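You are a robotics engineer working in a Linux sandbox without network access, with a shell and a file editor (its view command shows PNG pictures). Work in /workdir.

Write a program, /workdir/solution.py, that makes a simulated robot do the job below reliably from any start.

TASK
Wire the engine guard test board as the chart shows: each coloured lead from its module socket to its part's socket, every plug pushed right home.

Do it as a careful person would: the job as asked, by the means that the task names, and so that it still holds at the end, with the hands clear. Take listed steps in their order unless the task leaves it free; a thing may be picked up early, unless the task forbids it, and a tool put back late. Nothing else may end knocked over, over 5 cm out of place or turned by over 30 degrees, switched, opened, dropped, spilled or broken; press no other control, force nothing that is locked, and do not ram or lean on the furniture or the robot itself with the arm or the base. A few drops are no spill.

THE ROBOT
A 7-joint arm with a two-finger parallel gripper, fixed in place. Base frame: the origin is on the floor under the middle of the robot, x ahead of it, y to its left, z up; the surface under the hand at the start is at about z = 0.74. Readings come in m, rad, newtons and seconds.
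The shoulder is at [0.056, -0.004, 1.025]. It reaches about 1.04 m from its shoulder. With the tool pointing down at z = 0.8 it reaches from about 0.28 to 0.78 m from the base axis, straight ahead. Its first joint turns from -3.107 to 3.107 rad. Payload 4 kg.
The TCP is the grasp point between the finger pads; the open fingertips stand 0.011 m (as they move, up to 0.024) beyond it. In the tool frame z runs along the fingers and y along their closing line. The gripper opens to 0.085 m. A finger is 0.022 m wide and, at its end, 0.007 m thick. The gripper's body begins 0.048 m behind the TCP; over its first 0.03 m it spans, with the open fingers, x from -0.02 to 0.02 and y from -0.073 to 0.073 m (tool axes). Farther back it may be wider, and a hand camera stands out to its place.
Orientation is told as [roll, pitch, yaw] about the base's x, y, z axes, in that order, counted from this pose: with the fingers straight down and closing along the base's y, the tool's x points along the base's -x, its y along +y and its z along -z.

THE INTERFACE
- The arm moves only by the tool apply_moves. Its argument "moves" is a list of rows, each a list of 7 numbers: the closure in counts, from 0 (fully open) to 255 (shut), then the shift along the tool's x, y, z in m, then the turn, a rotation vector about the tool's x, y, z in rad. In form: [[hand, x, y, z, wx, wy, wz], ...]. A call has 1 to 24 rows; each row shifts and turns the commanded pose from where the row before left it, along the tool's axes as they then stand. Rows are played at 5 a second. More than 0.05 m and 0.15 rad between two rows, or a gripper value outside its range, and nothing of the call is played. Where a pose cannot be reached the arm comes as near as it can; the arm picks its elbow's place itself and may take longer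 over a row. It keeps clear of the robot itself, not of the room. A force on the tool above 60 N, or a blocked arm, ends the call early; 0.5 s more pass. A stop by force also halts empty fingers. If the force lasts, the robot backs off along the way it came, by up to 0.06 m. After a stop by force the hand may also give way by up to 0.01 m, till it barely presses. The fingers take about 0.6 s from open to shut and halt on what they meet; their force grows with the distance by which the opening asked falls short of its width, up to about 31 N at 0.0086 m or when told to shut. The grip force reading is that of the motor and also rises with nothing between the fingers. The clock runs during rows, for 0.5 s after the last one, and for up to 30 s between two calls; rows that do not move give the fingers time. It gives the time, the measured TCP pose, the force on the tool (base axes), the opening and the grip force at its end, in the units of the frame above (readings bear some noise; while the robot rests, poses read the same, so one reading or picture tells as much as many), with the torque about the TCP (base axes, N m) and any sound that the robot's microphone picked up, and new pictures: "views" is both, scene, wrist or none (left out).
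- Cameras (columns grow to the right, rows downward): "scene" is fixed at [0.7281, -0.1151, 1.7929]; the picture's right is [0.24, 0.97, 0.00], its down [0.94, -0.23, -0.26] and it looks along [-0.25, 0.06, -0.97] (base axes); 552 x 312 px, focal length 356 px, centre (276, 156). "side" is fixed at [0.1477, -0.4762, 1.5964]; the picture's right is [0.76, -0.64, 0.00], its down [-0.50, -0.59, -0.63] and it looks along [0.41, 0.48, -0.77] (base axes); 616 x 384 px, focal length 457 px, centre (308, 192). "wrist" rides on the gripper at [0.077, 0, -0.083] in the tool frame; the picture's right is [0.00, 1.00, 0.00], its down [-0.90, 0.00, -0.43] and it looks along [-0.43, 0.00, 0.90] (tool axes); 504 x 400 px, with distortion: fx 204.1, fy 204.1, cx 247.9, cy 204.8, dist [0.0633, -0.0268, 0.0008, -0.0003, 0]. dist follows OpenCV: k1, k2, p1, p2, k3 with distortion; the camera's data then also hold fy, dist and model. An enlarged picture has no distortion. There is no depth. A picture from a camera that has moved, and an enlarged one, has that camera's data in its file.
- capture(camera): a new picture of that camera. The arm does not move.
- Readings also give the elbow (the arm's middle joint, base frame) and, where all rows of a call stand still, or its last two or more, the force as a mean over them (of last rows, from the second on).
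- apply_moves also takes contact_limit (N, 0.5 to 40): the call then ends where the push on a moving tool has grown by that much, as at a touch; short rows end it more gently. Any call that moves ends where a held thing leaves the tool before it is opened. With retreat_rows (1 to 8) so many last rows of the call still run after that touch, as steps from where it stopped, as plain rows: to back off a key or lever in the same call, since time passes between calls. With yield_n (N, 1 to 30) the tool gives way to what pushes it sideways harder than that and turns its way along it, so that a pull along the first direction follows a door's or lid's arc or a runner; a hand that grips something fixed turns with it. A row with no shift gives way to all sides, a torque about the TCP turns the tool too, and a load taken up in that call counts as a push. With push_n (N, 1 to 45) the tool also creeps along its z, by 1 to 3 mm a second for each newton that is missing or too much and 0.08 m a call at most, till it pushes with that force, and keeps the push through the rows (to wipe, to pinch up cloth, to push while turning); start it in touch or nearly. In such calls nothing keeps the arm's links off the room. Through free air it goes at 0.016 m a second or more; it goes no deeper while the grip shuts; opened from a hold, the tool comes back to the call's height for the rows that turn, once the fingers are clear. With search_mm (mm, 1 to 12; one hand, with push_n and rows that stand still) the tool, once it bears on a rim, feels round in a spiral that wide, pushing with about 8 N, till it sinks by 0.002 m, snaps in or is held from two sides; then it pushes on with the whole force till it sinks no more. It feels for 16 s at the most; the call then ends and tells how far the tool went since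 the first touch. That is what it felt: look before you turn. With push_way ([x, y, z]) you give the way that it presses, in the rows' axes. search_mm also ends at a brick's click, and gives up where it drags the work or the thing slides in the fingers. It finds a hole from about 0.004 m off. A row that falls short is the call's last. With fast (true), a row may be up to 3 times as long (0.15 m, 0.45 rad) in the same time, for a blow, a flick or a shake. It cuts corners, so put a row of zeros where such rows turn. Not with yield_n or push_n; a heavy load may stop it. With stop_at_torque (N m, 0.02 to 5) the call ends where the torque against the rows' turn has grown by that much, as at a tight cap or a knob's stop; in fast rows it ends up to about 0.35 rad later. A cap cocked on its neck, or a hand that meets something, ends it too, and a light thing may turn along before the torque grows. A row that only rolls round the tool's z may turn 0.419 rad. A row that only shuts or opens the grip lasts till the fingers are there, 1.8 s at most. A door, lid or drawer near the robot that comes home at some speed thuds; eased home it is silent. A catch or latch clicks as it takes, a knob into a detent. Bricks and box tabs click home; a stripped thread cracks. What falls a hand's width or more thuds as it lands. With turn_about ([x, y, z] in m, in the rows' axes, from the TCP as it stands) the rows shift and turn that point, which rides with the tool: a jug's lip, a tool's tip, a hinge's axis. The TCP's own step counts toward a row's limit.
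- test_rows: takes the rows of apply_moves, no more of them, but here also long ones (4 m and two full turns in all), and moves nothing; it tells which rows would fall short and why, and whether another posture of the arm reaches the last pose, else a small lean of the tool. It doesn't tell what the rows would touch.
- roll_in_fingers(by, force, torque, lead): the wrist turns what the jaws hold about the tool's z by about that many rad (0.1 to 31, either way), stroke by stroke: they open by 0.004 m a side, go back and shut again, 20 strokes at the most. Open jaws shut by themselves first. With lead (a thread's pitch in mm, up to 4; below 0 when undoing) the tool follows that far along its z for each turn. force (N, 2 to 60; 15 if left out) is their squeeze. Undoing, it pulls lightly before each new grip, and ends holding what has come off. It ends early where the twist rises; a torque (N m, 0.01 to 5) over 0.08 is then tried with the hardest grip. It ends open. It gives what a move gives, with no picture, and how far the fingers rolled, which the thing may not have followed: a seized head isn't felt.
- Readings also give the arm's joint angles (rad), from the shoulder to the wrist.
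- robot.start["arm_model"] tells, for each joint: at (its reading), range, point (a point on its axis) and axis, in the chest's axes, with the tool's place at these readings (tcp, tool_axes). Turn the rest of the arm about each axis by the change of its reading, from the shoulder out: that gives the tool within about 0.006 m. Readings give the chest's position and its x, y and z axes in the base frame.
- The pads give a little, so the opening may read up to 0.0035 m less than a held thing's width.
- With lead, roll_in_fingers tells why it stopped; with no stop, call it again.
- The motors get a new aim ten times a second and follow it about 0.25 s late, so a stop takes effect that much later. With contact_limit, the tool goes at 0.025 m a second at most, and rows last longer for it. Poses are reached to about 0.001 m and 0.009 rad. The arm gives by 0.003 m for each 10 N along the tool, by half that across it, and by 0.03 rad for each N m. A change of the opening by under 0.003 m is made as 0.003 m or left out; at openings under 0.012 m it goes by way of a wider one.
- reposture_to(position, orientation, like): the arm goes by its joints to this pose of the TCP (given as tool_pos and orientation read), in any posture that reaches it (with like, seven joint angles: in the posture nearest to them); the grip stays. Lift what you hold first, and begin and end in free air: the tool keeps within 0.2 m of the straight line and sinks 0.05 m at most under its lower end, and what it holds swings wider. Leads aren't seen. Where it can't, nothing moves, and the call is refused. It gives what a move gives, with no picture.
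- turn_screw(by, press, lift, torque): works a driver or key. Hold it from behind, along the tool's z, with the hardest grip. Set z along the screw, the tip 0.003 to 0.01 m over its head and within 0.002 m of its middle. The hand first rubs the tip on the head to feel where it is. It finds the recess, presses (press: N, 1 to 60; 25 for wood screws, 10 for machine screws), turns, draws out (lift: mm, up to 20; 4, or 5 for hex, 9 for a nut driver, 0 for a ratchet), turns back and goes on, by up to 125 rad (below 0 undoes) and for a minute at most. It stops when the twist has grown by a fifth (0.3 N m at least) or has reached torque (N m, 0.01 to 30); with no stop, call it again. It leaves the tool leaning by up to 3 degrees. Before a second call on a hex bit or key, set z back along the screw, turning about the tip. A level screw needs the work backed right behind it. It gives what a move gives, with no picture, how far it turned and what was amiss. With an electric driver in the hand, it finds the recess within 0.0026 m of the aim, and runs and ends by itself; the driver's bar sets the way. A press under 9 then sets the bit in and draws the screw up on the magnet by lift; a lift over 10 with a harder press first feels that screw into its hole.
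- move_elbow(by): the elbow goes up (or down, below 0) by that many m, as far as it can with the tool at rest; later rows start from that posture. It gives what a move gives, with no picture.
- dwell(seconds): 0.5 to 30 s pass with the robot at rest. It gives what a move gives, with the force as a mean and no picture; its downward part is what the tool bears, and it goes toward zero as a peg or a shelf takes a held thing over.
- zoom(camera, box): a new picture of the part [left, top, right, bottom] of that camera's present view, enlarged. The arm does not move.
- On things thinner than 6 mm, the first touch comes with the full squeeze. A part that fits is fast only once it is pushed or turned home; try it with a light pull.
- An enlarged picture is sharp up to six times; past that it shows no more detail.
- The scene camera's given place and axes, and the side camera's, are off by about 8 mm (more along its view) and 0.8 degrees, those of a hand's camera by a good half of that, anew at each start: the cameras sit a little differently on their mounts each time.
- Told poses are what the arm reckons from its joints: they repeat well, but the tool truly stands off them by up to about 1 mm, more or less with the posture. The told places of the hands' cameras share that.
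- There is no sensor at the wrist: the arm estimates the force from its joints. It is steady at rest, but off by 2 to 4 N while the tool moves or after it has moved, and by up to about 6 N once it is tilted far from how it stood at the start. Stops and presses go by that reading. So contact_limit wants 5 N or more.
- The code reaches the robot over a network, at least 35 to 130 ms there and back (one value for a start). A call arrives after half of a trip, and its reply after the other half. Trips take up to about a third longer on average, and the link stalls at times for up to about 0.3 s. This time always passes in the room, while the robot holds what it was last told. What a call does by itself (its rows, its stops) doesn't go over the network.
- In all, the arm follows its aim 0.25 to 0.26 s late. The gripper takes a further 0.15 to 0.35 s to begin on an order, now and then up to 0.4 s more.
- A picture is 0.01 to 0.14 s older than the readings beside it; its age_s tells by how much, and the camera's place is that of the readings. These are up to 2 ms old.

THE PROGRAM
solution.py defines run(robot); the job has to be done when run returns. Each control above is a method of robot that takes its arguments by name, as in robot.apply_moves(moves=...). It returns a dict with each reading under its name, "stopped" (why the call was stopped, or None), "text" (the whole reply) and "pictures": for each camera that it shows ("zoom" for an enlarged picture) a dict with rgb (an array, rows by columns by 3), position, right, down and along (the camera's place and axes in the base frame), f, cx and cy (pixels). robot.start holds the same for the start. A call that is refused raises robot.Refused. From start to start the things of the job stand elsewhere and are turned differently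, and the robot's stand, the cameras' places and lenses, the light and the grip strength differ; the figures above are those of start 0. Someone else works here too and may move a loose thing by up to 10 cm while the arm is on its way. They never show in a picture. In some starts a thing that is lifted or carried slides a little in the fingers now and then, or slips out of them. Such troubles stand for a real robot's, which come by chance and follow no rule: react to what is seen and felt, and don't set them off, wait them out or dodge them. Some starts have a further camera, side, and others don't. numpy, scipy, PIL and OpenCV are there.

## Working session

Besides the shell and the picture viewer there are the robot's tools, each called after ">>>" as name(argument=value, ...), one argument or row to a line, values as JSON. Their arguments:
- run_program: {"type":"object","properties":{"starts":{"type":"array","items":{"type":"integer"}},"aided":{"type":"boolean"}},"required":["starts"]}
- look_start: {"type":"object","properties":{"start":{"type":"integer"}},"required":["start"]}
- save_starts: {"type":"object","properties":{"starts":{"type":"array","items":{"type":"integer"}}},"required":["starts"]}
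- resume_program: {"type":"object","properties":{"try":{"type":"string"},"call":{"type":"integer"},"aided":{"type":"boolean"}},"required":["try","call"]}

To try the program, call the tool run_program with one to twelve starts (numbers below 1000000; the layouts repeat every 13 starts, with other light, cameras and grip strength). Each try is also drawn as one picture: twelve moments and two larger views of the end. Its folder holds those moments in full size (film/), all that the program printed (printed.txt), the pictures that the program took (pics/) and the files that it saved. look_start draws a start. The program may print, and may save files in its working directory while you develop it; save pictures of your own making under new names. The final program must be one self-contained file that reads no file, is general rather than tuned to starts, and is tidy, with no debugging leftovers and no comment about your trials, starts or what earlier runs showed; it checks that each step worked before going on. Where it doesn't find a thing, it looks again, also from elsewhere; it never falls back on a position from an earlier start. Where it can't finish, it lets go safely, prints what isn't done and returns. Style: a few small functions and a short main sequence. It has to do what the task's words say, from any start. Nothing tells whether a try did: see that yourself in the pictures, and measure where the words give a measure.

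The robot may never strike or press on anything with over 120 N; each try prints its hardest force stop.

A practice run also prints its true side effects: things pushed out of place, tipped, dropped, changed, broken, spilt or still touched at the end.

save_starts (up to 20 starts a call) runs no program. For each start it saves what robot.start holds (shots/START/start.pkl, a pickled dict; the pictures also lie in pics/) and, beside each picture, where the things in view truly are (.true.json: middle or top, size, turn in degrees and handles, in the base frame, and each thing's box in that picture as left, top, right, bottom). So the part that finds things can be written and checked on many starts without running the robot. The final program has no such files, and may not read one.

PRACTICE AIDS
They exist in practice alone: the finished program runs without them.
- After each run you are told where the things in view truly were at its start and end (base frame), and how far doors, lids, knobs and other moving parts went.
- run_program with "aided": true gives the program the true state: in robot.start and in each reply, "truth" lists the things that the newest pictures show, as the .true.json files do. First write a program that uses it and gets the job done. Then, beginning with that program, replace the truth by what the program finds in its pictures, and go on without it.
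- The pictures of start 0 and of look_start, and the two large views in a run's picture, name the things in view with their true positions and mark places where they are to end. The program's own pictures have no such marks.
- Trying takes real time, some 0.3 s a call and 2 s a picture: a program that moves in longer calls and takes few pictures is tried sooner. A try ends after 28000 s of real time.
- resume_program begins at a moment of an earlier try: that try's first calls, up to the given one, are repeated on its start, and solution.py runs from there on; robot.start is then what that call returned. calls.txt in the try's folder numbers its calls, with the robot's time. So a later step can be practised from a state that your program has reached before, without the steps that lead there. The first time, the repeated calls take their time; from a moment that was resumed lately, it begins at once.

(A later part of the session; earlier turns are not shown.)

```bash
cd /workdir && cat src/g*.py; cat dev/trace.py
```

```text
# ---------------------------------------------------------------- handling

def holds(arm, grasp):
    return grasp.thickness[0] < arm.width < grasp.thickness[1]


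def take(arm, grasp, goals):
    """Goes to a grasp and, unless the fingers land on something, takes it; tells whether it is held."""
    arm.go(*goals)
    arm.open_to(grasp.opening)
    arm.go(grasp.tool.moved(0.02 * UP), step=0.02, rest=2)
    free = arm.force
    arm.go(grasp.tool, step=0.005, rest=2, bearing=True)
    if (arm.force - free)[2] < 12:
        arm.open_to(0.0)
    if not holds(arm, grasp):
        arm.open_to(grasp.opening)
    arm.go(grasp.tool.moved(0.03 * UP), step=0.006, rest=0, bearing=True)
    arm.go(grasp.tool.moved(HOVER * UP), step=0.02)
    return holds(arm, grasp)


def carry(arm, plan):
    """Takes what is held through a plan's poses; gives up where the lead catches on something or slips away."""
    for pose in plan.onward:
        may_tauten = pose.at[2] > arm.aim.at[2] + 0.15 or len(plan.onward) == 2
        if not arm.go(pose, step=0.03, **({"contact_limit": 12} if may_tauten else {})) or not holds(arm, plan.grasp):
            return False
    return True


def let_go(arm, opening):
    arm.open_to(opening)
    arm.go(arm.aim.moved(0.07 * UP), step=0.02)


def set_down(arm, tool):
    arm.go(tool, step=0.015, rest=2, bearing=True)
    let_go(arm, 0.03)


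def lay_aside(arm, bench, plan):
    """Lays what is held on a free part of the table near where it came from, if it can get there."""
    for tool in itertools.islice(layings(bench, plan.grasp, plan.tether), 15):
        over = tool.moved(HOVER * UP)
        if bench.passable([arm.aim, over]) and arm.can([over, tool]):
            if arm.go(over, step=0.025, contact_limit=15):
                set_down(arm, tool)
            return


def pushes(arm, home, start, most, count):
    """Pushes down towards `home` in short steps with up to about `most` N, giving way to sideways forces,
    which would jam the pin. Yields the height left and the force after each."""
    free, shift = arm.force, start * UP
    for step in range(count):
        arm.go(home.moved(shift + 0.0007 * level(2.4 * step) * (step > 4)), step=0.004, rest=2, bearing=True)
        gap, push = arm.pose.at - home.at, arm.force - free
        yield gap[2], push[2]
        shift += (0.00015 * push - 0.6 * gap) * [1, 1, 0] * (push[2] > 4) - 0.0025 * UP * (push[2] < most)


def start_pin(arm, seat, held):
    """Puts the held plug's pin into its socket as far as it goes lightly, feeling round for the hole if need be.
    The plug may have slid in the fingers, so depths count from where the pin has met the board."""
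    sideways, stops = unit(np.cross(UP, seat.times(held.inverse()).axes[:, 1])), []
    for x, y in FEELING:
        surface, touch = max(stops[-3:], default=PIN_LENGTH), 0.0
        home = seat.moved(x * sideways + y * np.cross(UP, sideways)).times(held.inverse())
        top = max(surface, PIN_LENGTH)
        arm.go(home.moved((top + 0.007) * UP), step=0.015, rest=2)
        for out, force in pushes(arm, home, top - 0.0045, 14, 10):
            touch, depth = max(touch, out * (force > 2.2)), surface - out
            if out < 0.002 or (depth > 0.0105 and force > 7) or (depth < 0.0025 and force > 9):
                break
        if touch - out > (0.002 if depth > 0.0095 else 0.0045) or (stops and depth > 0.004 and force > 7):
            arm.go(arm.pose, step=0.004, bearing=True)
            return True
        stops.append(out)
        arm.go(home.moved((max(top, out) + 0.009) * UP), step=0.01, rest=0, bearing=True)
        if out < min(stops[0], PIN_LENGTH) - 0.0022 or out < 0.003 or not arm.holding:
            break
    return False


def press_home(arm, bench, socket):
    """Presses on the plug in a socket with the shut fingers; tells whether it is home. One that was home before
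    gets only a touch if it is still down, and may feel a little high, as a cord can lie on it."""
    top, tips, again = bench.holes[socket] + PLUG_LENGTH * UP, fingertip(0.0) * UP, socket in bench.plugged
    home = next(itertools.chain(leaning_poses(top, tips, lean_and_spin(arm.aim)[1]), leaning_poses(top, tips, 0.0)))
    allowed = 0.0037 if again else 0.0008
    arm.go(home.moved(0.07 * UP))
    arm.open_to(0.0)
    arm.go(home.moved(0.02 * UP), step=0.02, rest=2)
    for gap, force in pushes(arm, home, -0.004, 47, 18):
        low = gap < (0.003 if "snap" in arm.heard else allowed)
        if gap < -0.002 or arm.reading["stopped"] or (low and again) or (force > 22 and (low or gap > 0.012)):
            break
    arm.go(home.moved(HOVER * UP), step=0.02)
    return -0.002 < gap < allowed


def park(arm, bench):
    """Sets down what is still held; brings the hand back over the table's near side, in the arm's plain posture."""
    if arm.holding:
        set_down(arm, arm.aim.moved((0.025 - bench.ground().hand_room(arm.aim, 0.03)) * UP))
    arm.open_to(WIDE_OPEN)
    goals = bench and route(arm, bench, PARKED)
    if not (goals and arm.go(*goals)):
        shift = PARKED.at - arm.aim.at
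        arm.play([arm.aim.moved(shift * [t ** 2, t ** 2, 2 * t - t ** 2]) for t in np.linspace(0.05, 1, 20)])
    arm.repose(PARKED)


def deliver(arm, bench, socket, plan):
    """Carries out a plan from the moment that its grasp is held. What doesn't get there is laid aside."""
    arrived = carry(arm, plan)
    arm.heard.discard("snap")
    bench.missed += [] if arrived else [plan.grasp.tool]
    if arrived and not plan.seat:
        set_down(arm, plan.end)
        bench.laid.append(plan.end.times(plan.grasp.held))
    elif arrived and start_pin(arm, plan.seat, plan.grasp.held):
        let_go(arm, RELEASE_OPENING)
        if press_home(arm, bench, socket):
            bench.plugged[socket], bench.laid = plan.seat, []
        else:
            bench.strike_off(socket)
            bench.vain_presses[socket] += 1
    elif arm.holding:
        arm.go(arm.aim.moved(arrived * HOVER * UP), step=0.02)
        lay_aside(arm, bench, plan)


def work_on(arm, bench, socket, rng, aside=False):
    """One step towards a plug that is home in this socket. A plug that again and again stays proud goes aside,
    and so does another lead that lies under it."""
    colour = bench.wiring[socket]
    seen = find_plugs(arm, bench, colour, 1 if bench.anchored(socket) else 2)
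    proud = [s for s in seen if stands_in(bench, s, socket) and bench.vain_presses[socket] > 1]
    park(arm, bench)
    plans = itertools.chain(plug_plans(bench, socket, seen, rng, aside or proud), cord_plans(arm, bench, socket, rng))
    plan, goals = first_passable(arm, bench, plans)
    if not plan:
        if bench.anchored(socket) and not bench.missed:
            bench.strike_off(bench.partner(socket))
        bench.missed.clear()
    elif not take(arm, plan.grasp, goals):
        bench.missed.append(plan.grasp.tool)
    else:
        bench.unseated.pop(colour, None)
        deliver(arm, bench, socket, plan)
        bench.racked = {hole: c for hole, c in bench.racked.items() if c != colour}
        bench.last_seen[colour] = [plan.tether] + [arm.aim.at] * (socket not in bench.plugged)
        if proud:
            clear_socket(arm, bench, socket, proud[0].views, rng)


def clear_socket(arm, bench, socket, views, rng):
    bench.vain_presses[socket] = 0
    other = pinched(bench, socket, views)
    if other is not None:
        bench.strike_off(other)
        park(arm, bench)
        work_on(arm, bench, other, rng, aside=True)


def check_all(arm, bench):
    """Feels for each wired plug once more and strikes off any that is no longer home."""
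    for _ in range(2):
        arm.heard.clear()
        for socket in sorted(bench.plugged):
            if not press_home(arm, bench, socket):
                bench.strike_off(socket)
        if "pop" not in arm.heard:
            break


def next_socket(bench, steps):
    """The socket to work on. The parts' row comes first: leads near the robot first, but none on top of another.
    Then the module's row: the lead that lies uppermost first. One that is begun goes on for some steps."""
    def rank(socket):
        if socket in MODULE_SOCKETS:
            return steps[socket] // 8 + 1.5, steps[socket] % 8 == 0, -list(bench.plugged).index(bench.partner(socket))
        nearness = min([bench.board.local(place)[0] for place in bench.last_seen[bench.wiring[socket]]], default=1.0)
        loose = [place for i in PART_SOCKETS if i not in bench.plugged and i != socket
                 for place in bench.last_seen[bench.wiring[i]]]
        covers = any(np.linalg.norm(lane(bench, socket) - place, axis=1).min() < 0.08 for place in loose)
        return steps[socket] // 4, steps[socket] % 4 == 0, nearness + 0.1 * covers

    ready = [i for i in range(len(SOCKETS)) if i in PART_SOCKETS or bench.anchored(i)]
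    return min((i for i in ready if i not in bench.plugged), key=rank)


def note_leads(arm, bench):
    """A first look at where each lead's plugs lie."""
    for view in filter(None, [survey(arm, bench, tile) for tile in TILES]):
        for colour in COLOURS:
            places = blobs(bench, view, colour)[:2]
            bench.last_seen[colour] += [place for place in places if bench.fixtures[0].distance(place) > 0.013]


def wire_all(arm, bench):
    """Works on one socket after another till every plug has been felt to be home."""
    rng, steps = np.random.default_rng(0), np.zeros(len(SOCKETS), int)
    while len(bench.plugged) < len(SOCKETS) and steps.sum() < MOST_STEPS:
        socket = next_socket(bench, steps)
        steps[socket] += 1
        with contextlib.suppress(arm.robot.Refused):
            work_on(arm, bench, socket, rng)
            if len(bench.plugged) == len(SOCKETS) or "pop" in arm.heard:
                check_all(arm, bench)
        park(arm, bench)


def find_bench(arm):
    """The bench with its board measured and its chart read, or None."""
    board = spot_board(arm)
    board, views = fit_board(arm, board) if board else (None, None)
    bench = board and Bench(board, views)
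    if bench:
        bench.wiring = read_chart(arm, bench)
    return bench if bench and bench.wiring else None


def run(robot):
    arm = Arm(robot)
    park(arm, None)
    bench = find_bench(arm) or find_bench(arm)
    if bench is None:
        print("Not done: the board or its chart could not be made out, so nothing is wired.")
        return park(arm, None)
    note_leads(arm, bench)
    wire_all(arm, bench)
    for socket, colour in enumerate(bench.wiring):
        if socket not in bench.plugged:
            row = "part" if socket in PART_SOCKETS else "module"
            print(f"Not done: the {colour} lead isn't home in its {row} socket.")


# ---- tracing
import pickle,time,traceback
LOG=open('log.txt','w'); SHEET=[]; DATA=[]; G={}
def say(*a): print(f"[{G['arm'].reading['clock']:.0f}]" if 'arm' in G else '',*a,file=LOG,flush=True)
def plain(o):
    if isinstance(o,View): return pack(o)
    if isinstance(o,Frame): return tuple(o)
    if isinstance(o,dict): return {k:plain(v) for k,v in o.items()}
    if isinstance(o,(list,tuple)): return [plain(v) for v in o]
    return o
def pack(v):
    d=plain(vars(v)); d['rgb']=cv2.imencode('.jpg',v.rgb[...,::-1],[cv2.IMWRITE_JPEG_QUALITY,97,cv2.IMWRITE_JPEG_SAMPLING_FACTOR,cv2.IMWRITE_JPEG_SAMPLING_FACTOR_444])[1]; return d
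def loc(p): return ','.join(str(int(round(x*1000))) for x in G['bench'].board.local(p))
def add(im,tag):
    im=cv2.resize(im,(375,300),interpolation=cv2.INTER_AREA); cv2.putText(im,f"{G['arm'].reading['clock']:.0f} {tag}",(3,14),0,.5,(0,255,255),1); SHEET.append(im)
    cv2.imwrite(f'm{len(SHEET):03d}.jpg',im[...,::-1])
def outside(tag,point=None,span=.95):
    arm=G['arm']; c=arm.robot.start['pictures']['scene']; point=G['bench'].board.point([-.1,0,0]) if point is None else point
    x,y,z=camera_frame(c).local(point); u,v=c['cx']+c['f']*x/z,c['cy']+c['f']*y/z; h=c['f']*span/z/2
    H,W=c['rgb'].shape[:2]
    add(arm.robot.zoom(camera='scene',box=[int(max(0,u-h)),int(max(0,v-h*.8)),int(min(W,u+h)),int(min(H,v+h*.8))])['pictures']['zoom']['rgb'],tag)
class Spy:
    def __init__(s,r): s.r,s.start,s.Refused,s.n=r,r.start,r.Refused,0
    def __getattr__(s,k):
        def call(**kw):
            s.n+=1
            try: out=getattr(s.r,k)(**kw)
            except s.r.Refused as e: say('  REFUSED',k,e); raise
            if out.get('truth'): G['truth']=out['truth']
            if k=='apply_moves':
                notes=[l for l in out['text'].split('\n') if 'heard' in l or 'reach' in l or 'short' in l]
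                if out['stopped'] or notes: say('   !',out['stopped'] or '',[n[:150] for n in notes],'F',out['force'],'w',out['gripper_width'])
                G.setdefault('trail',[]).append((round(out['tool_pos'][2]*1000,1),round(out.get('mean force',out['force'])[2]),round(float(np.hypot(*out['force'][:2])))))
            return out
        return call
def wrap(name,after=None,before=None):
    f=globals()[name]
    def g(*a,**k):
        if before: before(*a)
        G['trail']=[]
        r=f(*a,**k)
        if after: after(r,*a)
        return r
    globals()[name]=g
def ang(x): return int(round(np.degrees(x)))
def desc(p): return f"{loc(p.at)} tilt{ang(np.arccos(-p.axes[2,2]))} pin{ang(heading(p.axes[:,2]))} slv{ang(heading(p.axes[:,0]))}/{ang(np.arcsin(p.axes[2,0]))}"
def a_bench(b,arm):
    if b: G['bench']=b; say('bench',np.round(b.board.at,4),np.round(arm.mount_error,4),b.wiring); DATA.append(('bench',plain([b.board,b.chart,b.grey,b.wiring,arm.mount_error])))
wrap('find_bench',a_bench)
wrap('pinched',lambda r,*a:say('  pinched',r))
wrap('work_on',lambda r,arm,b,s,rng:(say('  ->','HOME' if s in b.plugged else 'not yet'),outside(f'after {s} {b.wiring[s]}')),lambda arm,b,s,rng:say(f'== socket {s} {b.wiring[s]} call {arm.robot.n}'))
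_cv=close_views
def close_views(*a):
    G['views']=_cv(*a); return G['views']
def a_ex(s,arm,b,c,place,known):
    say('  examine',c,loc(place),len(G['views']),s and (desc(s.plug)+' standing'*bool(s.standing))); DATA.append(('examine',arm.reading['clock'],c,place,plain(G['views']),plain(known),s and plain(s.plug)))
wrap('examine',a_ex)
def a_cg(r,b,clouds,c,rng):
    say('  cord grasps',len(r),{k:len(v) for k,v in clouds.items() if len(v)}); DATA.append(('cord',G['arm'].reading['clock'],c,plain(G['views']),clouds))
    if r:
        v=G['views'][0]; im=v.rgb.copy()
        for q in v.project(clouds[c]): cv2.circle(im,(int(q[0]),int(q[1])),0,(255,0,255),-1)
        for q in v.project(r[0].tool.point([[0,y,.024] for y in(-.012,.012)])): cv2.circle(im,(int(q[0]),int(q[1])),4,(0,255,0),-1)
        add(im,'cord')
wrap('cord_grasps',a_cg)
def a_fp(r,arm,b,plans):
    p=r[0]; G['plan']=p
    if not p: return say('  no plan')
    g=p.grasp; l,sp=lean_and_spin(g.tool)
    say(f"  plan {'insert' if p.seat else 'lay'} {'cord'*(g.thickness==CORD_GRIP)} cost{g.cost:.0f} at {loc(g.tool.at)} lean{ang(np.linalg.norm(l))} spin{ang(sp)} slant{ang(np.arctan2(g.held.axes[0,2],g.held.axes[2,2]))} open{g.opening}",p.seat and f'sleeve{ang(heading(p.seat.axes[:,0]))}' or '')
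wrap('first_passable',a_fp)
def a_take(r,arm,g,goals):
    say('  take',r,arm.width,'' if r else G['trail'][-6:])
    if not r: add(arm.zoom(g.tool.at,.15).rgb,'missed')
wrap('take',a_take)
wrap('carry',lambda r,arm,p:say('  carry',r,arm.width,loc(arm.pose.at)))
def b_sp(arm,seat,held):
    v=arm.zoom(arm.pose.times(held).point([0,0,-.005]),.075); im=v.rgb.copy(); P=arm.pose.times(held)
    for q in v.project(np.r_[outline(P.at[None],P.axes[None],v.camera.at)[0][0],P.point([PIN_TIP])]): cv2.circle(im,(int(q[0]),int(q[1])),2,(0,255,0),-1)
    add(im,'held')
def a_sp(r,arm,seat,held):
    z=seat.times(held.inverse()).at[2]*1000
    say('  start_pin',r,' '.join(f'{a-z:.0f}/{f}/{l}' for a,f,l in G['trail'] if a-z<26))
    if not r or len(G['trail'])>14: add(arm.zoom(seat.at,.08).rgb,f'pin {r}')
wrap('start_pin',a_sp,b_sp)
def a_ph(r,arm,b,s):
    z=(b.holes[s][2]+PLUG_LENGTH+fingertip(0))*1000
    say('  press',s,r,' '.join(f'{a-z:.1f}/{f}/{l}' for a,f,l in G['trail'] if a-z<22))
    if not r: add(arm.zoom(b.holes[s],.1).rgb,'press failed')
wrap('press_home',a_ph)
wrap('set_down',lambda r,arm,t:say('  laid at',loc(t.at),'pin',ang(heading(t.axes@G['plan'].grasp.held.axes[:,2])),'slv',ang(heading(t.axes@G['plan'].grasp.held.axes[:,0]))))
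def a_in(r,arm,b):
    say('checked',len(b.plugged))
    if len(b.plugged)<12: return
    park(arm,b); [add(v.rgb,'end') for v in _cv(arm,b,b.holes[:12].mean(0)+.015*UP,.36,.3)]
wrap('check_all',a_in,lambda *a:say('== inspect'))
def b_ns(b,steps):
    if not steps.sum(): say('seen',{c:[loc(p) for p in ps] for c,ps in b.last_seen.items()},b.racked)
wrap('next_socket',None,b_ns)
_run=run; _init=Arm.__init__
def init(self,robot): _init(self,robot); G['arm']=self
Arm.__init__=init
def run(robot):
    try: _run(Spy(robot))
    except Exception: say(traceback.format_exc()); print(traceback.format_exc()[-600:])
    finally:
        say('end'); pickle.dump(DATA,open('data.pkl','wb'))
        if 'bench' in G: print('plugged',len(G['bench'].plugged),'clock',G['arm'].reading['clock'])
wrap('curl',lambda r,*a:say('  curl',r))
```

>>> run_program(
  starts=[47,48,49,50,51,52,53,54,55,56,57,58],
)

```text
start 47: the program ran to its end; ended at 2588 s after 1437 calls; force stops 1, the hardest at 60 N; side effects: none; picture: runs/027_start47/film.png
truly, at the start (base frame, m): green test lead middle [0.517, 0.25, 0.749]; green test plug middle [0.445, 0.205, 0.746], turned -23.0 degrees; green test plug middle [0.547, 0.177, 0.77], turned 90.0 degrees; black test lead middle [0.61, 0.256, 0.751]; black test plug middle [0.589, 0.177, 0.77], turned 90.0 degrees; black test plug middle [0.631, 0.177, 0.77], turned 90.0 degrees; blue test lead middle [0.67, 0.203, 0.762]; blue test plug middle [0.7, 0.139, 0.746], turned 74.0 degrees; blue test plug middle [0.755, 0.241, 0.747], turned -165.0 degrees; yellow test lead middle [0.447, -0.303, 0.749]; yellow test plug middle [0.408, -0.251, 0.746], turned 108.0 degrees; yellow test plug middle [0.547, -0.297, 0.77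], turned -90.0 degrees; red test lead middle [0.61, -0.376, 0.752]; red test plug middle [0.589, -0.297, 0.77], turned -90.0 degrees; red test plug middle [0.631, -0.297, 0.77], turned -90.0 degrees; white test lead middle [0.706, -0.307, 0.761]
truly, at the end (base frame, m): green test lead middle [0.532, 0.027, 0.777]; green test plug middle [0.62, 0.009, 0.775], turned -178.0 degrees; green test plug middle [0.545, -0.03, 0.775], turned 156.0 degrees; black test lead middle [0.531, -0.232, 0.789]; black test plug middle [0.62, -0.175, 0.775], turned 179.0 degrees; black test plug middle [0.545, -0.202, 0.775], turned -160.0 degrees; blue test lead middle [0.572, -0.083, 0.784]; blue test plug middle [0.62, -0.129, 0.775], turned -173.0 degrees; blue test plug middle [0.545, -0.09, 0.775], turned -158.0 degrees; yellow test lead middle [0.554, 0.123, 0.779]; yellow test plug middle [0.62, 0.055, 0.775], turned -180.0 degrees; yellow test plug middle [0.545, 0.082, 0.775], turned 158.0 degrees; red test lead middle [0.52, -0.092, 0.784]; red test plug middle [0.546, -0.146, 0.775], turned -154.0 degrees; red test plug middle [0.62, -0.083, 0.775], turned -178.0 degrees; white test lead middle [0.561, -0.011, 0.788]
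plugged 12 clock 2587.5

start 48: the program ran to its end; ended at 2623 s after 1657 calls; force stops 0; side effects: none; picture: runs/027_start48/film.png
truly, at the start (base frame, m): green test lead middle [0.477, 0.113, 0.777]; green test plug middle [0.426, 0.105, 0.746], turned -83.0 degrees; green test plug middle [0.549, 0.134, 0.746], turned 108.0 degrees; black test lead middle [0.597, 0.217, 0.761]; black test plug middle [0.608, 0.142, 0.747], turned 64.0 degrees; black test plug middle [0.631, 0.177, 0.77], turned 90.0 degrees; blue test lead middle [0.735, 0.155, 0.774]; blue test plug middle [0.669, 0.139, 0.752], turned 79.0 degrees; blue test plug middle [0.748, 0.254, 0.747], turned -85.0 degrees; yellow test lead middle [0.425, -0.216, 0.744]; yellow test plug middle [0.373, -0.232, 0.746], turned -136.0 degrees; yellow test plug middle [0.408, -0.157, 0.748], turned 75.0 degrees; red test lead middle [0.61, -0.376, 0.752]; red test plug middle [0.589, -0.297, 0.77], turned -90.0 degrees; red test plug middle [0.631, -0.297, 0.77], turned -90.0 degrees; white test lead middle [0.73, -0.324, 0.766]
truly, at the end (base frame, m): green test lead middle [0.534, 0.02, 0.779]; green test plug middle [0.62, 0.009, 0.775], turned 178.0 degrees; green test plug middle [0.545, -0.031, 0.775], turned 169.0 degrees; black test lead middle [0.524, -0.181, 0.786]; black test plug middle [0.62, -0.173, 0.775], turned 165.0 degrees; black test plug middle [0.545, -0.202, 0.775], turned -159.0 degrees; blue test lead middle [0.571, -0.15, 0.785]; blue test plug middle [0.62, -0.13, 0.775], turned -162.0 degrees; blue test plug middle [0.546, -0.09, 0.775], turned -157.0 degrees; yellow test lead middle [0.57, 0.11, 0.77]; yellow test plug middle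 [0.62, 0.055, 0.775], turned -180.0 degrees; yellow test plug middle [0.545, 0.081, 0.775], turned 175.0 degrees; red test lead middle [0.512, -0.095, 0.783]; red test plug middle [0.62, -0.083, 0.775], turned 180.0 degrees; red test plug middle [0.545, -0.146, 0.775], turned -156.0 degrees; white test lead middle [0.581, 0.001, 0.79]
plugged 12 clock 2623.4

start 49: the program ran to its end; ended at 2032 s after 1222 calls; force stops 1, the hardest at 60 N; side effects: none; picture: runs/027_start49/film.png
truly, at the start (base frame, m): green test lead middle [0.587, 0.198, 0.749]; green test plug middle [0.553, 0.114, 0.747], turned 109.0 degrees; green test plug middle [0.647, 0.127, 0.77], turned 90.0 degrees; black test lead middle [0.745, 0.157, 0.762]; black test plug middle [0.689, 0.127, 0.77], turned 90.0 degrees; black test plug middle [0.743, 0.089, 0.747], turned -95.0 degrees; blue test lead middle [0.857, 0.183, 0.748]; blue test plug middle [0.773, 0.128, 0.77], turned 89.0 degrees; blue test plug middle [0.891, 0.141, 0.746], turned -38.0 degrees; yellow test lead middle [0.575, -0.416, 0.747]; yellow test plug middle [0.547, -0.382, 0.746], turned 142.0 degrees; yellow test plug middle [0.647, -0.347, 0.77], turned -90.0 degrees; red test lead middle [0.71, -0.426, 0.752]; red test plug middle [0.689, -0.347, 0.77], turned -90.0 degrees; red test plug middle [0.731, -0.347, 0.77], turned -90.0 degrees; white test lead middle [0.827, -0.413, 0.755]
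truly, at the end (base frame, m): green test lead middle [0.619, -0.022, 0.78]; green test plug middle [0.72, -0.041, 0.775], turned 179.0 degrees; green test plug middle [0.645, -0.08, 0.775], turned 159.0 degrees; black test lead middle [0.62, -0.255, 0.774]; black test plug middle [0.646, -0.252, 0.775], turned -155.0 degrees; black test plug middle [0.72, -0.223, 0.775], turned 159.0 degrees; blue test lead middle [0.623, -0.127, 0.782]; blue test plug middle [0.646, -0.14, 0.775], turned -155.0 degrees; blue test plug middle [0.721, -0.176, 0.775], turned 145.0 degrees; yellow test lead middle [0.64, 0.077, 0.779]; yellow test plug middle [0.72, 0.007, 0.775], turned 163.0 degrees; yellow test plug middle [0.645, 0.032, 0.775], turned 156.0 degrees; red test lead middle [0.655, -0.153, 0.78]; red test plug middle [0.728, -0.137, 0.775], turned -48.0 degrees; red test plug middle [0.645, -0.196, 0.775], turned -157.0 degrees; white test lead middle [0.639, -0.013, 0.781]
plugged 12 clock 2032.4

start 50: the program ran to its end; ended at 2540 s after 1478 calls; force stops 0; side effects: none; picture: runs/027_start50/film.png
truly, at the start (base frame, m): green test lead middle [0.441, 0.118, 0.756]; green test plug middle [0.381, 0.117, 0.747], turned 77.0 degrees; green test plug middle [0.402, 0.014, 0.747], turned 44.0 degrees; black test lead middle [0.644, 0.201, 0.763]; black test plug middle [0.589, 0.177, 0.77], turned 90.0 degrees; black test plug middle [0.641, 0.145, 0.747], turned -90.0 degrees; blue test lead middle [0.67, 0.278, 0.749]; blue test plug middle [0.673, 0.178, 0.77], turned 90.0 degrees; blue test plug middle [0.755, 0.257, 0.747], turned 124.0 degrees; yellow test lead middle [0.526, -0.376, 0.752]; yellow test plug middle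 [0.505, -0.297, 0.77], turned -90.0 degrees; yellow test plug middle [0.547, -0.297, 0.77], turned -90.0 degrees; red test lead middle [0.61, -0.376, 0.751]; red test plug middle [0.589, -0.297, 0.77], turned -90.0 degrees; red test plug middle [0.631, -0.297, 0.77], turned -91.0 degrees; white test lead middle [0.644, -0.295, 0.768]
truly, at the end (base frame, m): green test lead middle [0.518, 0.02, 0.794]; green test plug middle [0.545, -0.03, 0.775], turned 164.0 degrees; green test plug middle [0.62, 0.009, 0.775], turned -178.0 degrees; black test lead middle [0.513, -0.186, 0.787]; black test plug middle [0.545, -0.202, 0.775], turned -157.0 degrees; black test plug middle [0.62, -0.175, 0.775], turned -179.0 degrees; blue test lead middle [0.521, -0.146, 0.785]; blue test plug middle [0.545, -0.089, 0.775], turned -161.0 degrees; blue test plug middle [0.62, -0.129, 0.775], turned -179.0 degrees; yellow test lead middle [0.531, 0.114, 0.782]; yellow test plug middle [0.62, 0.055, 0.775], turned -180.0 degrees; yellow test plug middle [0.545, 0.082, 0.775], turned 156.0 degrees; red test lead middle [0.528, -0.103, 0.781]; red test plug middle [0.62, -0.083, 0.775], turned -173.0 degrees; red test plug middle [0.545, -0.146, 0.775], turned -155.0 degrees; white test lead middle [0.55, -0.026, 0.788]
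plugged 12 clock 2539.9

start 51: the program ran to its end; ended at 2395 s after 1420 calls; force stops 0; side effects: none; picture: runs/027_start51/film.png
truly, at the start (base frame, m): green test lead middle [0.38, 0.16, 0.746]; green test plug middle [0.368, 0.083, 0.747], turned 136.0 degrees; green test plug middle [0.437, 0.092, 0.747], turned 74.0 degrees; black test lead middle [0.61, 0.206, 0.752]; black test plug middle [0.589, 0.127, 0.77], turned 90.0 degrees; black test plug middle [0.631, 0.127, 0.77], turned 90.0 degrees; blue test lead middle [0.669, 0.188, 0.759]; blue test plug middle [0.665, 0.107, 0.77], turned 24.0 degrees; blue test plug middle [0.757, 0.205, 0.747], turned -180.0 degrees; yellow test lead middle [0.468, -0.295, 0.757]; yellow test plug middle [0.412, -0.247, 0.747], turned -50.0 degrees; yellow test plug middle [0.46, -0.206, 0.746], turned -64.0 degrees; red test lead middle [0.588, -0.391, 0.754]; red test plug middle [0.561, -0.303, 0.748], turned -79.0 degrees; red test plug middle [0.631, -0.347, 0.77], turned -90.0 degrees; white test lead middle [0.694, -0.425, 0.752]
truly, at the end (base frame, m): green test lead middle [0.522, -0.024, 0.794]; green test plug middle [0.545, -0.08, 0.775], turned 161.0 degrees; green test plug middle [0.62, -0.041, 0.775], turned 179.0 degrees; black test lead middle [0.536, -0.287, 0.782]; black test plug middle [0.62, -0.225, 0.775], turned 179.0 degrees; black test plug middle [0.545, -0.252, 0.775], turned -158.0 degrees; blue test lead middle [0.534, -0.197, 0.796]; blue test plug middle [0.545, -0.14, 0.775], turned -158.0 degrees; blue test plug middle [0.62, -0.179, 0.775], turned -179.0 degrees; yellow test lead middle [0.531, 0.033, 0.789]; yellow test plug middle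 [0.545, 0.032, 0.775], turned 155.0 degrees; yellow test plug middle [0.62, 0.005, 0.775], turned -178.0 degrees; red test lead middle [0.517, -0.162, 0.786]; red test plug middle [0.62, -0.133, 0.775], turned 180.0 degrees; red test plug middle [0.545, -0.196, 0.775], turned -156.0 degrees; white test lead middle [0.545, -0.014, 0.787]
plugged 12 clock 2394.9

start 52: the program ran to its end; ended at 2528 s after 1471 calls; force stops 1, the hardest at 60 N; side effects: none; picture: runs/027_start52/film.png
truly, at the start (base frame, m): green test lead middle [0.416, 0.11, 0.745]; green test plug middle [0.324, 0.171, 0.747], turned 17.0 degrees; green test plug middle [0.407, 0.061, 0.746], turned -127.0 degrees; black test lead middle [0.642, 0.21, 0.761]; black test plug middle [0.589, 0.177, 0.77], turned 90.0 degrees; black test plug middle [0.632, 0.145, 0.748], turned -84.0 degrees; blue test lead middle [0.694, 0.256, 0.752]; blue test plug middle [0.673, 0.177, 0.77], turned 90.0 degrees; blue test plug middle [0.715, 0.177, 0.77], turned 90.0 degrees; yellow test lead middle [0.526, -0.376, 0.752]; yellow test plug middle [0.505, -0.297, 0.77], turned -90.0 degrees; yellow test plug middle [0.547, -0.297, 0.77], turned -90.0 degrees; red test lead middle [0.597, -0.317, 0.765]; red test plug middle [0.589, -0.268, 0.769], turned 75.0 degrees; red test plug middle [0.631, -0.297, 0.77], turned -90.0 degrees; white test lead middle [0.715, -0.365, 0.751]
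truly, at the end (base frame, m): green test lead middle [0.512, 0.02, 0.783]; green test plug middle [0.62, 0.009, 0.775], turned -178.0 degrees; green test plug middle [0.545, -0.03, 0.775], turned 158.0 degrees; black test lead middle [0.568, -0.247, 0.78]; black test plug middle [0.545, -0.202, 0.775], turned -157.0 degrees; black test plug middle [0.62, -0.175, 0.775], turned -179.0 degrees; blue test lead middle [0.518, -0.143, 0.793]; blue test plug middle [0.62, -0.128, 0.775], turned 177.0 degrees; blue test plug middle [0.545, -0.09, 0.775], turned -158.0 degrees; yellow test lead middle [0.511, 0.052, 0.783]; yellow test plug middle [0.545, 0.082, 0.775], turned 157.0 degrees; yellow test plug middle [0.62, 0.055, 0.775], turned -176.0 degrees; red test lead middle [0.529, -0.143, 0.789]; red test plug middle [0.62, -0.083, 0.775], turned -180.0 degrees; red test plug middle [0.545, -0.146, 0.775], turned -157.0 degrees; white test lead middle [0.539, 0.036, 0.779]
plugged 12 clock 2527.9

start 53: the program ran to its end; ended at 3293 s after 1911 calls; force stops 1, the hardest at 60 N; side effects: none; picture: runs/027_start53/film.png
truly, at the start (base frame, m): green test lead middle [0.427, 0.249, 0.751]; green test plug middle [0.371, 0.213, 0.746], turned -48.0 degrees; green test plug middle [0.436, 0.191, 0.747], turned 98.0 degrees; black test lead middle [0.59, 0.282, 0.786]; black test plug middle [0.579, 0.232, 0.746], turned 90.0 degrees; black test plug middle [0.645, 0.233, 0.747], turned 87.0 degrees; blue test lead middle [0.714, 0.366, 0.749]; blue test plug middle [0.673, 0.277, 0.77], turned 90.0 degrees; blue test plug middle [0.756, 0.309, 0.747], turned 46.0 degrees; yellow test lead middle [0.486, -0.25, 0.748]; yellow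 test plug middle [0.422, -0.157, 0.747], turned -59.0 degrees; yellow test plug middle [0.547, -0.197, 0.77], turned -90.0 degrees; red test lead middle [0.632, -0.242, 0.762]; red test plug middle [0.589, -0.197, 0.77], turned -90.0 degrees; red test plug middle [0.645, -0.161, 0.747], turned -119.0 degrees; white test lead middle [0.694, -0.275, 0.752]
truly, at the end (base frame, m): green test lead middle [0.513, 0.11, 0.779]; green test plug middle [0.545, 0.067, 0.775], turned -168.0 degrees; green test plug middle [0.62, 0.109, 0.775], turned -179.0 degrees; black test lead middle [0.588, -0.139, 0.792]; black test plug middle [0.62, -0.073, 0.775], turned 162.0 degrees; black test plug middle [0.545, -0.102, 0.775], turned -157.0 degrees; blue test lead middle [0.523, 0.009, 0.792]; blue test plug middle [0.545, 0.01, 0.775], turned -156.0 degrees; blue test plug middle [0.62, -0.029, 0.775], turned 179.0 degrees; yellow test lead middle [0.529, 0.175, 0.785]; yellow test plug middle [0.62, 0.155, 0.775], turned -173.0 degrees; yellow test plug middle [0.545, 0.182, 0.775], turned 161.0 degrees; red test lead middle [0.543, -0.065, 0.786]; red test plug middle [0.545, -0.046, 0.775], turned -158.0 degrees; red test plug middle [0.62, 0.017, 0.775], turned 179.0 degrees; white test lead middle [0.513, 0.098, 0.793]
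plugged 12 clock 3293.1

start 54: the program ran to its end; ended at 2615 s after 1533 calls; force stops 1, the hardest at 60 N; side effects: none; picture: runs/027_start54/film.png
truly, at the start (base frame, m): green test lead middle [0.537, 0.253, 0.751]; green test plug middle [0.487, 0.187, 0.746], turned -35.0 degrees; green test plug middle [0.597, 0.227, 0.77], turned 90.0 degrees; black test lead middle [0.693, 0.255, 0.758]; black test plug middle [0.639, 0.227, 0.77], turned 90.0 degrees; black test plug middle [0.67, 0.189, 0.748], turned -75.0 degrees; blue test lead middle [0.702, 0.266, 0.759]; blue test plug middle [0.709, 0.184, 0.752], turned 93.0 degrees; blue test plug middle [0.765, 0.227, 0.77], turned 90.0 degrees; yellow test lead middle [0.514, -0.285, 0.752]; yellow test plug middle [0.433, -0.301, 0.747], turned -34.0 degrees; yellow test plug middle [0.491, -0.194, 0.746], turned -106.0 degrees; red test lead middle [0.66, -0.326, 0.752]; red test plug middle [0.639, -0.247, 0.77], turned -90.0 degrees; red test plug middle [0.681, -0.247, 0.77], turned -90.0 degrees; white test lead middle [0.771, -0.306, 0.754]
truly, at the end (base frame, m): green test lead middle [0.57, 0.077, 0.784]; green test plug middle [0.67, 0.059, 0.775], turned -179.0 degrees; green test plug middle [0.595, 0.02, 0.775], turned 156.0 degrees; black test lead middle [0.615, -0.115, 0.79]; black test plug middle [0.679, -0.121, 0.775], turned 41.0 degrees; black test plug middle [0.596, -0.153, 0.775], turned -140.0 degrees; blue test lead middle [0.595, -0.07, 0.812]; blue test plug middle [0.67, -0.079, 0.775], turned -179.0 degrees; blue test plug middle [0.595, -0.04, 0.775], turned -156.0 degrees; yellow test lead middle [0.59, 0.171, 0.781]; yellow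 test plug middle [0.67, 0.105, 0.775], turned -179.0 degrees; yellow test plug middle [0.595, 0.132, 0.775], turned 158.0 degrees; red test lead middle [0.613, -0.076, 0.796]; red test plug middle [0.679, -0.036, 0.775], turned -47.0 degrees; red test plug middle [0.595, -0.096, 0.775], turned -157.0 degrees; white test lead middle [0.594, 0.083, 0.782]
plugged 12 clock 2615.4

start 55: the program ran to its end; ended at 3060 s after 1755 calls; force stops 1, the hardest at 74 N; side effects: none; picture: runs/027_start55/film.png
truly, at the start (base frame, m): green test lead middle [0.541, 0.238, 0.749]; green test plug middle [0.466, 0.188, 0.746], turned 17.0 degrees; green test plug middle [0.535, 0.159, 0.77], turned 57.0 degrees; black test lead middle [0.611, 0.197, 0.766]; black test plug middle [0.597, 0.142, 0.747], turned -94.0 degrees; black test plug middle [0.63, 0.14, 0.75], turned 105.0 degrees; blue test lead middle [0.696, 0.137, 0.787]; blue test plug middle [0.71, 0.138, 0.746], turned -71.0 degrees; blue test plug middle [0.759, 0.126, 0.746], turned 146.0 degrees; yellow test lead middle [0.524, -0.389, 0.748]; yellow test plug middle [0.451, -0.334, 0.747], turned -73.0 degrees; yellow test plug middle [0.547, -0.297, 0.77], turned -91.0 degrees; red test lead middle [0.574, -0.327, 0.761]; red test plug middle [0.564, -0.264, 0.746], turned 107.0 degrees; red test plug middle [0.631, -0.297, 0.77], turned -90.0 degrees; white test lead middle [0.687, -0.391, 0.748]
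truly, at the end (base frame, m): green test lead middle [0.527, 0.023, 0.777]; green test plug middle [0.62, 0.008, 0.775], turned -161.0 degrees; green test plug middle [0.545, -0.03, 0.775], turned 157.0 degrees; black test lead middle [0.556, -0.204, 0.8]; black test plug middle [0.629, -0.171, 0.775], turned 47.0 degrees; black test plug middle [0.545, -0.2, 0.775], turned -172.0 degrees; blue test lead middle [0.567, -0.148, 0.777]; blue test plug middle [0.629, -0.125, 0.775], turned 44.0 degrees; blue test plug middle [0.546, -0.09, 0.775], turned -155.0 degrees; yellow test lead middle [0.527, 0.108, 0.79]; yellow test plug middle [0.62, 0.055, 0.775], turned -179.0 degrees; yellow test plug middle [0.545, 0.082, 0.775], turned 157.0 degrees; red test lead middle [0.553, -0.136, 0.786]; red test plug middle [0.62, -0.083, 0.775], turned 179.0 degrees; red test plug middle [0.545, -0.146, 0.775], turned -157.0 degrees; white test lead middle [0.549, 0.039, 0.785]
plugged 12 clock 3060.1

start 56: the program ran to its end; ended at 2200 s after 1212 calls; force stops 0; side effects: none; picture: runs/027_start56/film.png
truly, at the start (base frame, m): green test lead middle [0.526, 0.356, 0.752]; green test plug middle [0.505, 0.277, 0.77], turned 90.0 degrees; green test plug middle [0.547, 0.277, 0.77], turned 90.0 degrees; black test lead middle [0.638, 0.324, 0.756]; black test plug middle [0.589, 0.277, 0.77], turned 90.0 degrees; black test plug middle [0.648, 0.238, 0.748], turned 73.0 degrees; blue test lead middle [0.689, 0.367, 0.749]; blue test plug middle [0.673, 0.278, 0.77], turned 90.0 degrees; blue test plug middle [0.759, 0.309, 0.747], turned 116.0 degrees; yellow test lead middle [0.526, -0.276, 0.752]; yellow test plug middle [0.505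, -0.197, 0.77], turned -90.0 degrees; yellow test plug middle [0.547, -0.197, 0.77], turned -90.0 degrees; red test lead middle [0.61, -0.276, 0.752]; red test plug middle [0.589, -0.197, 0.77], turned -90.0 degrees; red test plug middle [0.631, -0.197, 0.77], turned -90.0 degrees; white test lead middle [0.747, -0.156, 0.782]
truly, at the end (base frame, m): green test lead middle [0.517, 0.131, 0.78]; green test plug middle [0.545, 0.07, 0.775], turned 158.0 degrees; green test plug middle [0.62, 0.109, 0.775], turned -180.0 degrees; black test lead middle [0.52, -0.089, 0.78]; black test plug middle [0.545, -0.102, 0.775], turned -157.0 degrees; black test plug middle [0.62, -0.075, 0.775], turned -179.0 degrees; blue test lead middle [0.515, -0.022, 0.796]; blue test plug middle [0.545, 0.01, 0.775], turned -155.0 degrees; blue test plug middle [0.62, -0.029, 0.775], turned -178.0 degrees; yellow test lead middle [0.537, 0.217, 0.785]; yellow test plug middle [0.62, 0.155, 0.775], turned -180.0 degrees; yellow test plug middle [0.545, 0.182, 0.775], turned 158.0 degrees; red test lead middle [0.516, -0.012, 0.78]; red test plug middle [0.545, -0.046, 0.775], turned -158.0 degrees; red test plug middle [0.62, 0.018, 0.775], turned 177.0 degrees; white test lead middle [0.557, 0.11, 0.788]
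plugged 12 clock 2199.8

start 57: the program ran to its end; ended at 2719 s after 1579 calls; force stops 1, the hardest at 60 N; side effects: none; picture: runs/027_start57/film.png
truly, at the start (base frame, m): green test lead middle [0.575, 0.192, 0.754]; green test plug middle [0.534, 0.147, 0.746], turned -104.0 degrees; green test plug middle [0.647, 0.177, 0.77], turned 90.0 degrees; black test lead middle [0.71, 0.256, 0.752]; black test plug middle [0.689, 0.177, 0.77], turned 90.0 degrees; black test plug middle [0.731, 0.177, 0.77], turned 90.0 degrees; blue test lead middle [0.836, 0.183, 0.756]; blue test plug middle [0.79, 0.144, 0.747], turned -86.0 degrees; blue test plug middle [0.842, 0.223, 0.746], turned 123.0 degrees; yellow test lead middle [0.665, -0.307, 0.761]; yellow test plug middle [0.574, -0.307, 0.747], turned -9.0 degrees; yellow test plug middle [0.671, -0.261, 0.746], turned 78.0 degrees; red test lead middle [0.71, -0.376, 0.752]; red test plug middle [0.689, -0.297, 0.77], turned -90.0 degrees; red test plug middle [0.731, -0.297, 0.77], turned -90.0 degrees; white test lead middle [0.853, -0.367, 0.749]
truly, at the end (base frame, m): green test lead middle [0.63, 0.023, 0.781]; green test plug middle [0.72, 0.011, 0.775], turned 163.0 degrees; green test plug middle [0.645, -0.03, 0.775], turned 158.0 degrees; black test lead middle [0.614, -0.189, 0.79]; black test plug middle [0.645, -0.202, 0.775], turned -157.0 degrees; black test plug middle [0.72, -0.175, 0.775], turned -178.0 degrees; blue test lead middle [0.637, -0.153, 0.787]; blue test plug middle [0.72, -0.13, 0.775], turned -164.0 degrees; blue test plug middle [0.646, -0.09, 0.775], turned -156.0 degrees; yellow test lead middle [0.653, 0.104, 0.793]; yellow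 test plug middle [0.645, 0.082, 0.775], turned 157.0 degrees; yellow test plug middle [0.728, 0.06, 0.775], turned 61.0 degrees; red test lead middle [0.611, -0.097, 0.779]; red test plug middle [0.72, -0.083, 0.775], turned 180.0 degrees; red test plug middle [0.645, -0.146, 0.775], turned -156.0 degrees; white test lead middle [0.64, 0.035, 0.78]
plugged 12 clock 2718.7

start 58: the program ran to its end; ended at 2934 s after 1723 calls; force stops 1, the hardest at 60 N; side effects: none; picture: runs/027_start58/film.png
truly, at the start (base frame, m): green test lead middle [0.398, -0.063, 0.748]; green test plug middle [0.331, -0.011, 0.746], turned -94.0 degrees; green test plug middle [0.404, 0.026, 0.747], turned -74.0 degrees; black test lead middle [0.61, 0.206, 0.752]; black test plug middle [0.589, 0.127, 0.77], turned 90.0 degrees; black test plug middle [0.631, 0.127, 0.77], turned 90.0 degrees; blue test lead middle [0.694, 0.206, 0.752]; blue test plug middle [0.673, 0.127, 0.77], turned 90.0 degrees; blue test plug middle [0.715, 0.127, 0.77], turned 90.0 degrees; yellow test lead middle [0.538, -0.379, 0.759]; yellow test plug middle [0.441, -0.358, 0.747], turned 17.0 degrees; yellow test plug middle [0.552, -0.307, 0.747], turned -102.0 degrees; red test lead middle [0.628, -0.372, 0.762]; red test plug middle [0.589, -0.347, 0.77], turned -90.0 degrees; red test plug middle [0.627, -0.311, 0.746], turned 81.0 degrees; white test lead middle [0.678, -0.368, 0.76]
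truly, at the end (base frame, m): green test lead middle [0.605, -0.054, 0.801]; green test plug middle [0.549, -0.077, 0.775], turned 101.0 degrees; green test plug middle [0.62, -0.041, 0.775], turned 178.0 degrees; black test lead middle [0.535, -0.288, 0.782]; black test plug middle [0.62, -0.225, 0.775], turned -179.0 degrees; black test plug middle [0.545, -0.252, 0.775], turned -160.0 degrees; blue test lead middle [0.525, -0.204, 0.795]; blue test plug middle [0.62, -0.179, 0.775], turned -180.0 degrees; blue test plug middle [0.545, -0.14, 0.775], turned -159.0 degrees; yellow test lead middle [0.519, 0.028, 0.778]; yellow test plug middle [0.62, 0.005, 0.775], turned -180.0 degrees; yellow test plug middle [0.545, 0.032, 0.775], turned 157.0 degrees; red test lead middle [0.544, -0.168, 0.782]; red test plug middle [0.545, -0.196, 0.775], turned -157.0 degrees; red test plug middle [0.62, -0.133, 0.775], turned 180.0 degrees; white test lead middle [0.543, -0.052, 0.787]
plugged 12 clock 2934.0
```

```bash
cd /workdir && export OMP_NUM_THREADS=1 && python summ.py 027; cp -r src /tmp/src027; cat endv.py; ls runs/027_start47 | head -80
```

```text
027_start47 24 6yel:I+ 8gre:I+ 11bla:L 11bla:I+ 10red:L 10red:Ip2+ 9blu:L 9blu:I+ 7whi:L 7whi:I+ 2whi:I[press] 2whi:I[POP]+ INSPECT+++++++ 4blu:I+ 3red:I[slip][take] 3red:L 3red:I+ 5bla:L 5bla:I+ 1gre:L 1gre:I+ 0yel:L 0yel:I+ INSPECT++++++++++++
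027_start48 28 8gre:L 8gre:xIp2+ 6yel:I+ 11bla:I+ 10red:L 10red:I+ 9blu:I[slip][take] 9blu:L 9blu:I+ 7whi:I+ 2whi:I+ 4blu:I[slip][pin] 4blu:I+ 3red:I+ 5bla:L 5bla:L[take] 5bla:[reach]L[take] 5bla:I+ 0yel:L 0yel:L 0yel:I+ 1gre:L 1gre:L 1gre:L 1gre:L 1gre:L 1gre:I+ INSPECT++++++++++++
027_start49 19 8gre:I+ 6yel:I+ 11bla:I+ 10red:L 10red:I+ 9blu:I+ 7whi:I+ 2whi:L 2whi:I+ 4blu:L 4blu:L 4blu:I+ 3red:I[press] 3red:I+ 5bla:L 5bla:I+ 0yel:I+ 1gre:I+ INSPECT++++++++++++
027_start50 23 8gre:L 8gre:I+ 6yel:L 6yel:I+ 11bla:I+ 10red:L 10red:I[slip][THUD][slip][carry] 10red:I+ 7whi:xI[pin] 7whi:I+ 9blu:Ip2+ 4blu:I+ 2whi:L[slip][take] 2whi:L[slip][take] 2whi:C 2whi:I+ 3red:I+ 5bla:I+ 0yel:L 0yel:I+ 1gre:L 1gre:I+ INSPECT++++++++++++
027_start51 25 8gre:I+ 6yel:I+ 11bla:L 11bla:Ip2+ 10red:I+ 9blu:Ip2+ 7whi:L 7whi:I+ 2whi:L[take] 2whi:L 2whi:I+ 4blu:I[take] 4blu:I[take] 4blu:L[take] 4blu:C 4blu:I+ 3red:I+ 5bla:L 5bla:Ip2+ 0yel:I+ 1gre:L[slip][take] 1gre:L 1gre:L 1gre:I+ INSPECT++++++++++++
027_start52 25 8gre:I+ 6yel:xL 6yel:Ip2+ 10red:I+ 11bla:I+ 9blu:L 9blu:I+ 7whi:I+ 2whi:L 2whi:L 2whi:I+ 4blu:I[take] 4blu:Ip3+ 5bla:L 5bla:L 5bla:L 5bla:L 5bla:I[take] 5bla:L 5bla:I+ 3red:L 3red:I+ 0yel:Ip5+ 1gre:I+ INSPECT++++++++++++
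027_start53 34 8gre:L 8gre:I+ 6yel:I+ 11bla:xxC 11bla:L 11bla:L 11bla:I+ 10red:I+ 7whi:L 7whi:Ip2+ 9blu:Ip3[press] 9blu:I+ 4blu:L 4blu:L 4blu:L 4blu:I+ 2whi:I[slip][take] 2whi:I[take] 2whi:I[take] 2whi:L[take] 2whi:C 2whi:L 2whi:I+ 3red:I+ 5bla:L 5bla:L 5bla:L 5bla:L 5bla:L 5bla:I+ 0yel:L 0yel:I+ 1gre:I+ INSPECT++++++++++++
027_start54 25 8gre:I+ 6yel:L 6yel:I+ 10red:L 10red:I+ 11bla:xC 11bla:I+ 9blu:Ip2+ 7whi:I+ 2whi:L 2whi:I+ 4blu:I+ 5bla:L 5bla:Ip2[press] 5bla:I[POP]+ INSPECT+++++++++ 3red:I[press] 3red:I[POP]+ INSPECT++++++++++ 0yel:L 0yel:I+ 1gre:L 1gre:L 1gre:I+ INSPECT++++++++++++
027_start55 32 8gre:I+ 6yel:I[press] 6yel:I[POP]+ INSPECT++ 11bla:C 11bla:L 11bla:I+ 10red:I+ 7whi:I+ 9blu:C 9blu:I+ 4blu:L 4blu:L 4blu:L 4blu:I[press] 4blu:I[POP]+ INSPECT+++++++ 2whi:L 2whi:I+ 3red:L 3red:L 3red:L 3red:I+ 5bla:I[press] 5bla:I[POP]+ INSPECT++++++++++ 0yel:L 0yel:L 0yel:L 0yel:I+ 1gre:I+ INSPECT++++++++++++
027_start56 19 8gre:L 8gre:I+ 6yel:xL 6yel:I+ 11bla:I+ 10red:L 10red:I+ 9blu:I+ 7whi:L 7whi:I+ 2whi:I+ 4blu:I+ 3red:I+ 5bla:L 5bla:I+ 0yel:L 0yel:I+ 1gre:I+ INSPECT++++++++++++
027_start57 26 8gre:Ip2+ 6yel:L 6yel:I+ 11bla:L 11bla:I+ 10red:L 10red:I+ 7whi:I+ 9blu:C 9blu:L 9blu:I+ 4blu:L 4blu:L 4blu:I[press] 4blu:I+ 2whi:I+ 3red:L 3red:I+ 5bla:I+ 0yel:I[press] 0yel:I[POP]+ INSPECT+++++++++++ 1gre:L 1gre:L 1gre:I+ INSPECT++++++++++++
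027_start58 29 8gre:L 8gre:I+ 6yel:L 6yel:L 6yel:I+ 11bla:L 11bla:Ip2+ 10red:I+ 9blu:L 9blu:I+ 7whi:C 7whi:L[take] 7whi:L 7whi:L[THUD] 7whi:I+ 2whi:L 2whi:I+ 4blu:L 4blu:I+ 3red:L 3red:L 3red:L 3red:I+ 5bla:L 5bla:I+ 0yel:Ip3+ 1gre:L[take] 1gre:I+ INSPECT++++++++++++
import sys,glob,cv2,numpy as np,os,json
rows=[]
for a in sys.argv[1:]:
    r,s=a.split(':'); s=int(s)
    fs=sorted(glob.glob(f'/workdir/runs/{r}/pics/*_zoom.png'),key=lambda f:int(os.path.basename(f).split('_')[0]))
    import pickle
    D=pickle.load(open(f'/workdir/runs/{r}/data.pkl','rb')); at,ax=[d for d in D if d[0]=='bench'][0][1][0]
    S=[[x,(2.5-i)*p,0.012] for x,p in ((0.015,0.046),(-0.06,0.056)) for i in range(6)]
    P=at+ax@np.array(S[s]); row=[]
    for f in fs[-5:]:
        j=json.load(open(f[:-3]+'json')); im=cv2.imread(f)
        if j["position"][2]>1.15 or j["position"][0]<0.3: continue
        q=np.array([j['right'],j['down'],j['along']])@(P-j['position']); u,v=j['cx']+j['f']*q[0]/q[2],j['cy']+j['f']*q[1]/q[2]
        k=375/(j['f']*0.09/q[2]); row.append(cv2.warpAffine(im,np.array([[k,0,187-k*u],[0,k,150-k*v]]),(375,300),flags=cv2.INTER_CUBIC))
    rows.append(np.hstack((row+[np.zeros((300,375,3),np.uint8)]*4)[:4]))
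cv2.imwrite('/workdir/my/a.png',np.vstack(rows))
calls.txt
data.pkl
film
film.png
log.txt
m001.jpg
m002.jpg
m003.jpg
m004.jpg
m005.jpg
m006.jpg
m007.jpg
m008.jpg
m009.jpg
m010.jpg
m011.jpg
m012.jpg
m013.jpg
m014.jpg
m015.jpg
m016.jpg
m017.jpg
m018.jpg
m019.jpg
m020.jpg
m021.jpg
m022.jpg
m023.jpg
m024.jpg
m025.jpg
m026.jpg
m027.jpg
m028.jpg
m029.jpg
m030.jpg
m031.jpg
m032.jpg
m033.jpg
m034.jpg
m035.jpg
m036.jpg
m037.jpg
m038.jpg
m039.jpg
m040.jpg
m041.jpg
m042.jpg
m043.jpg
pics
printed.txt
solution.py
```

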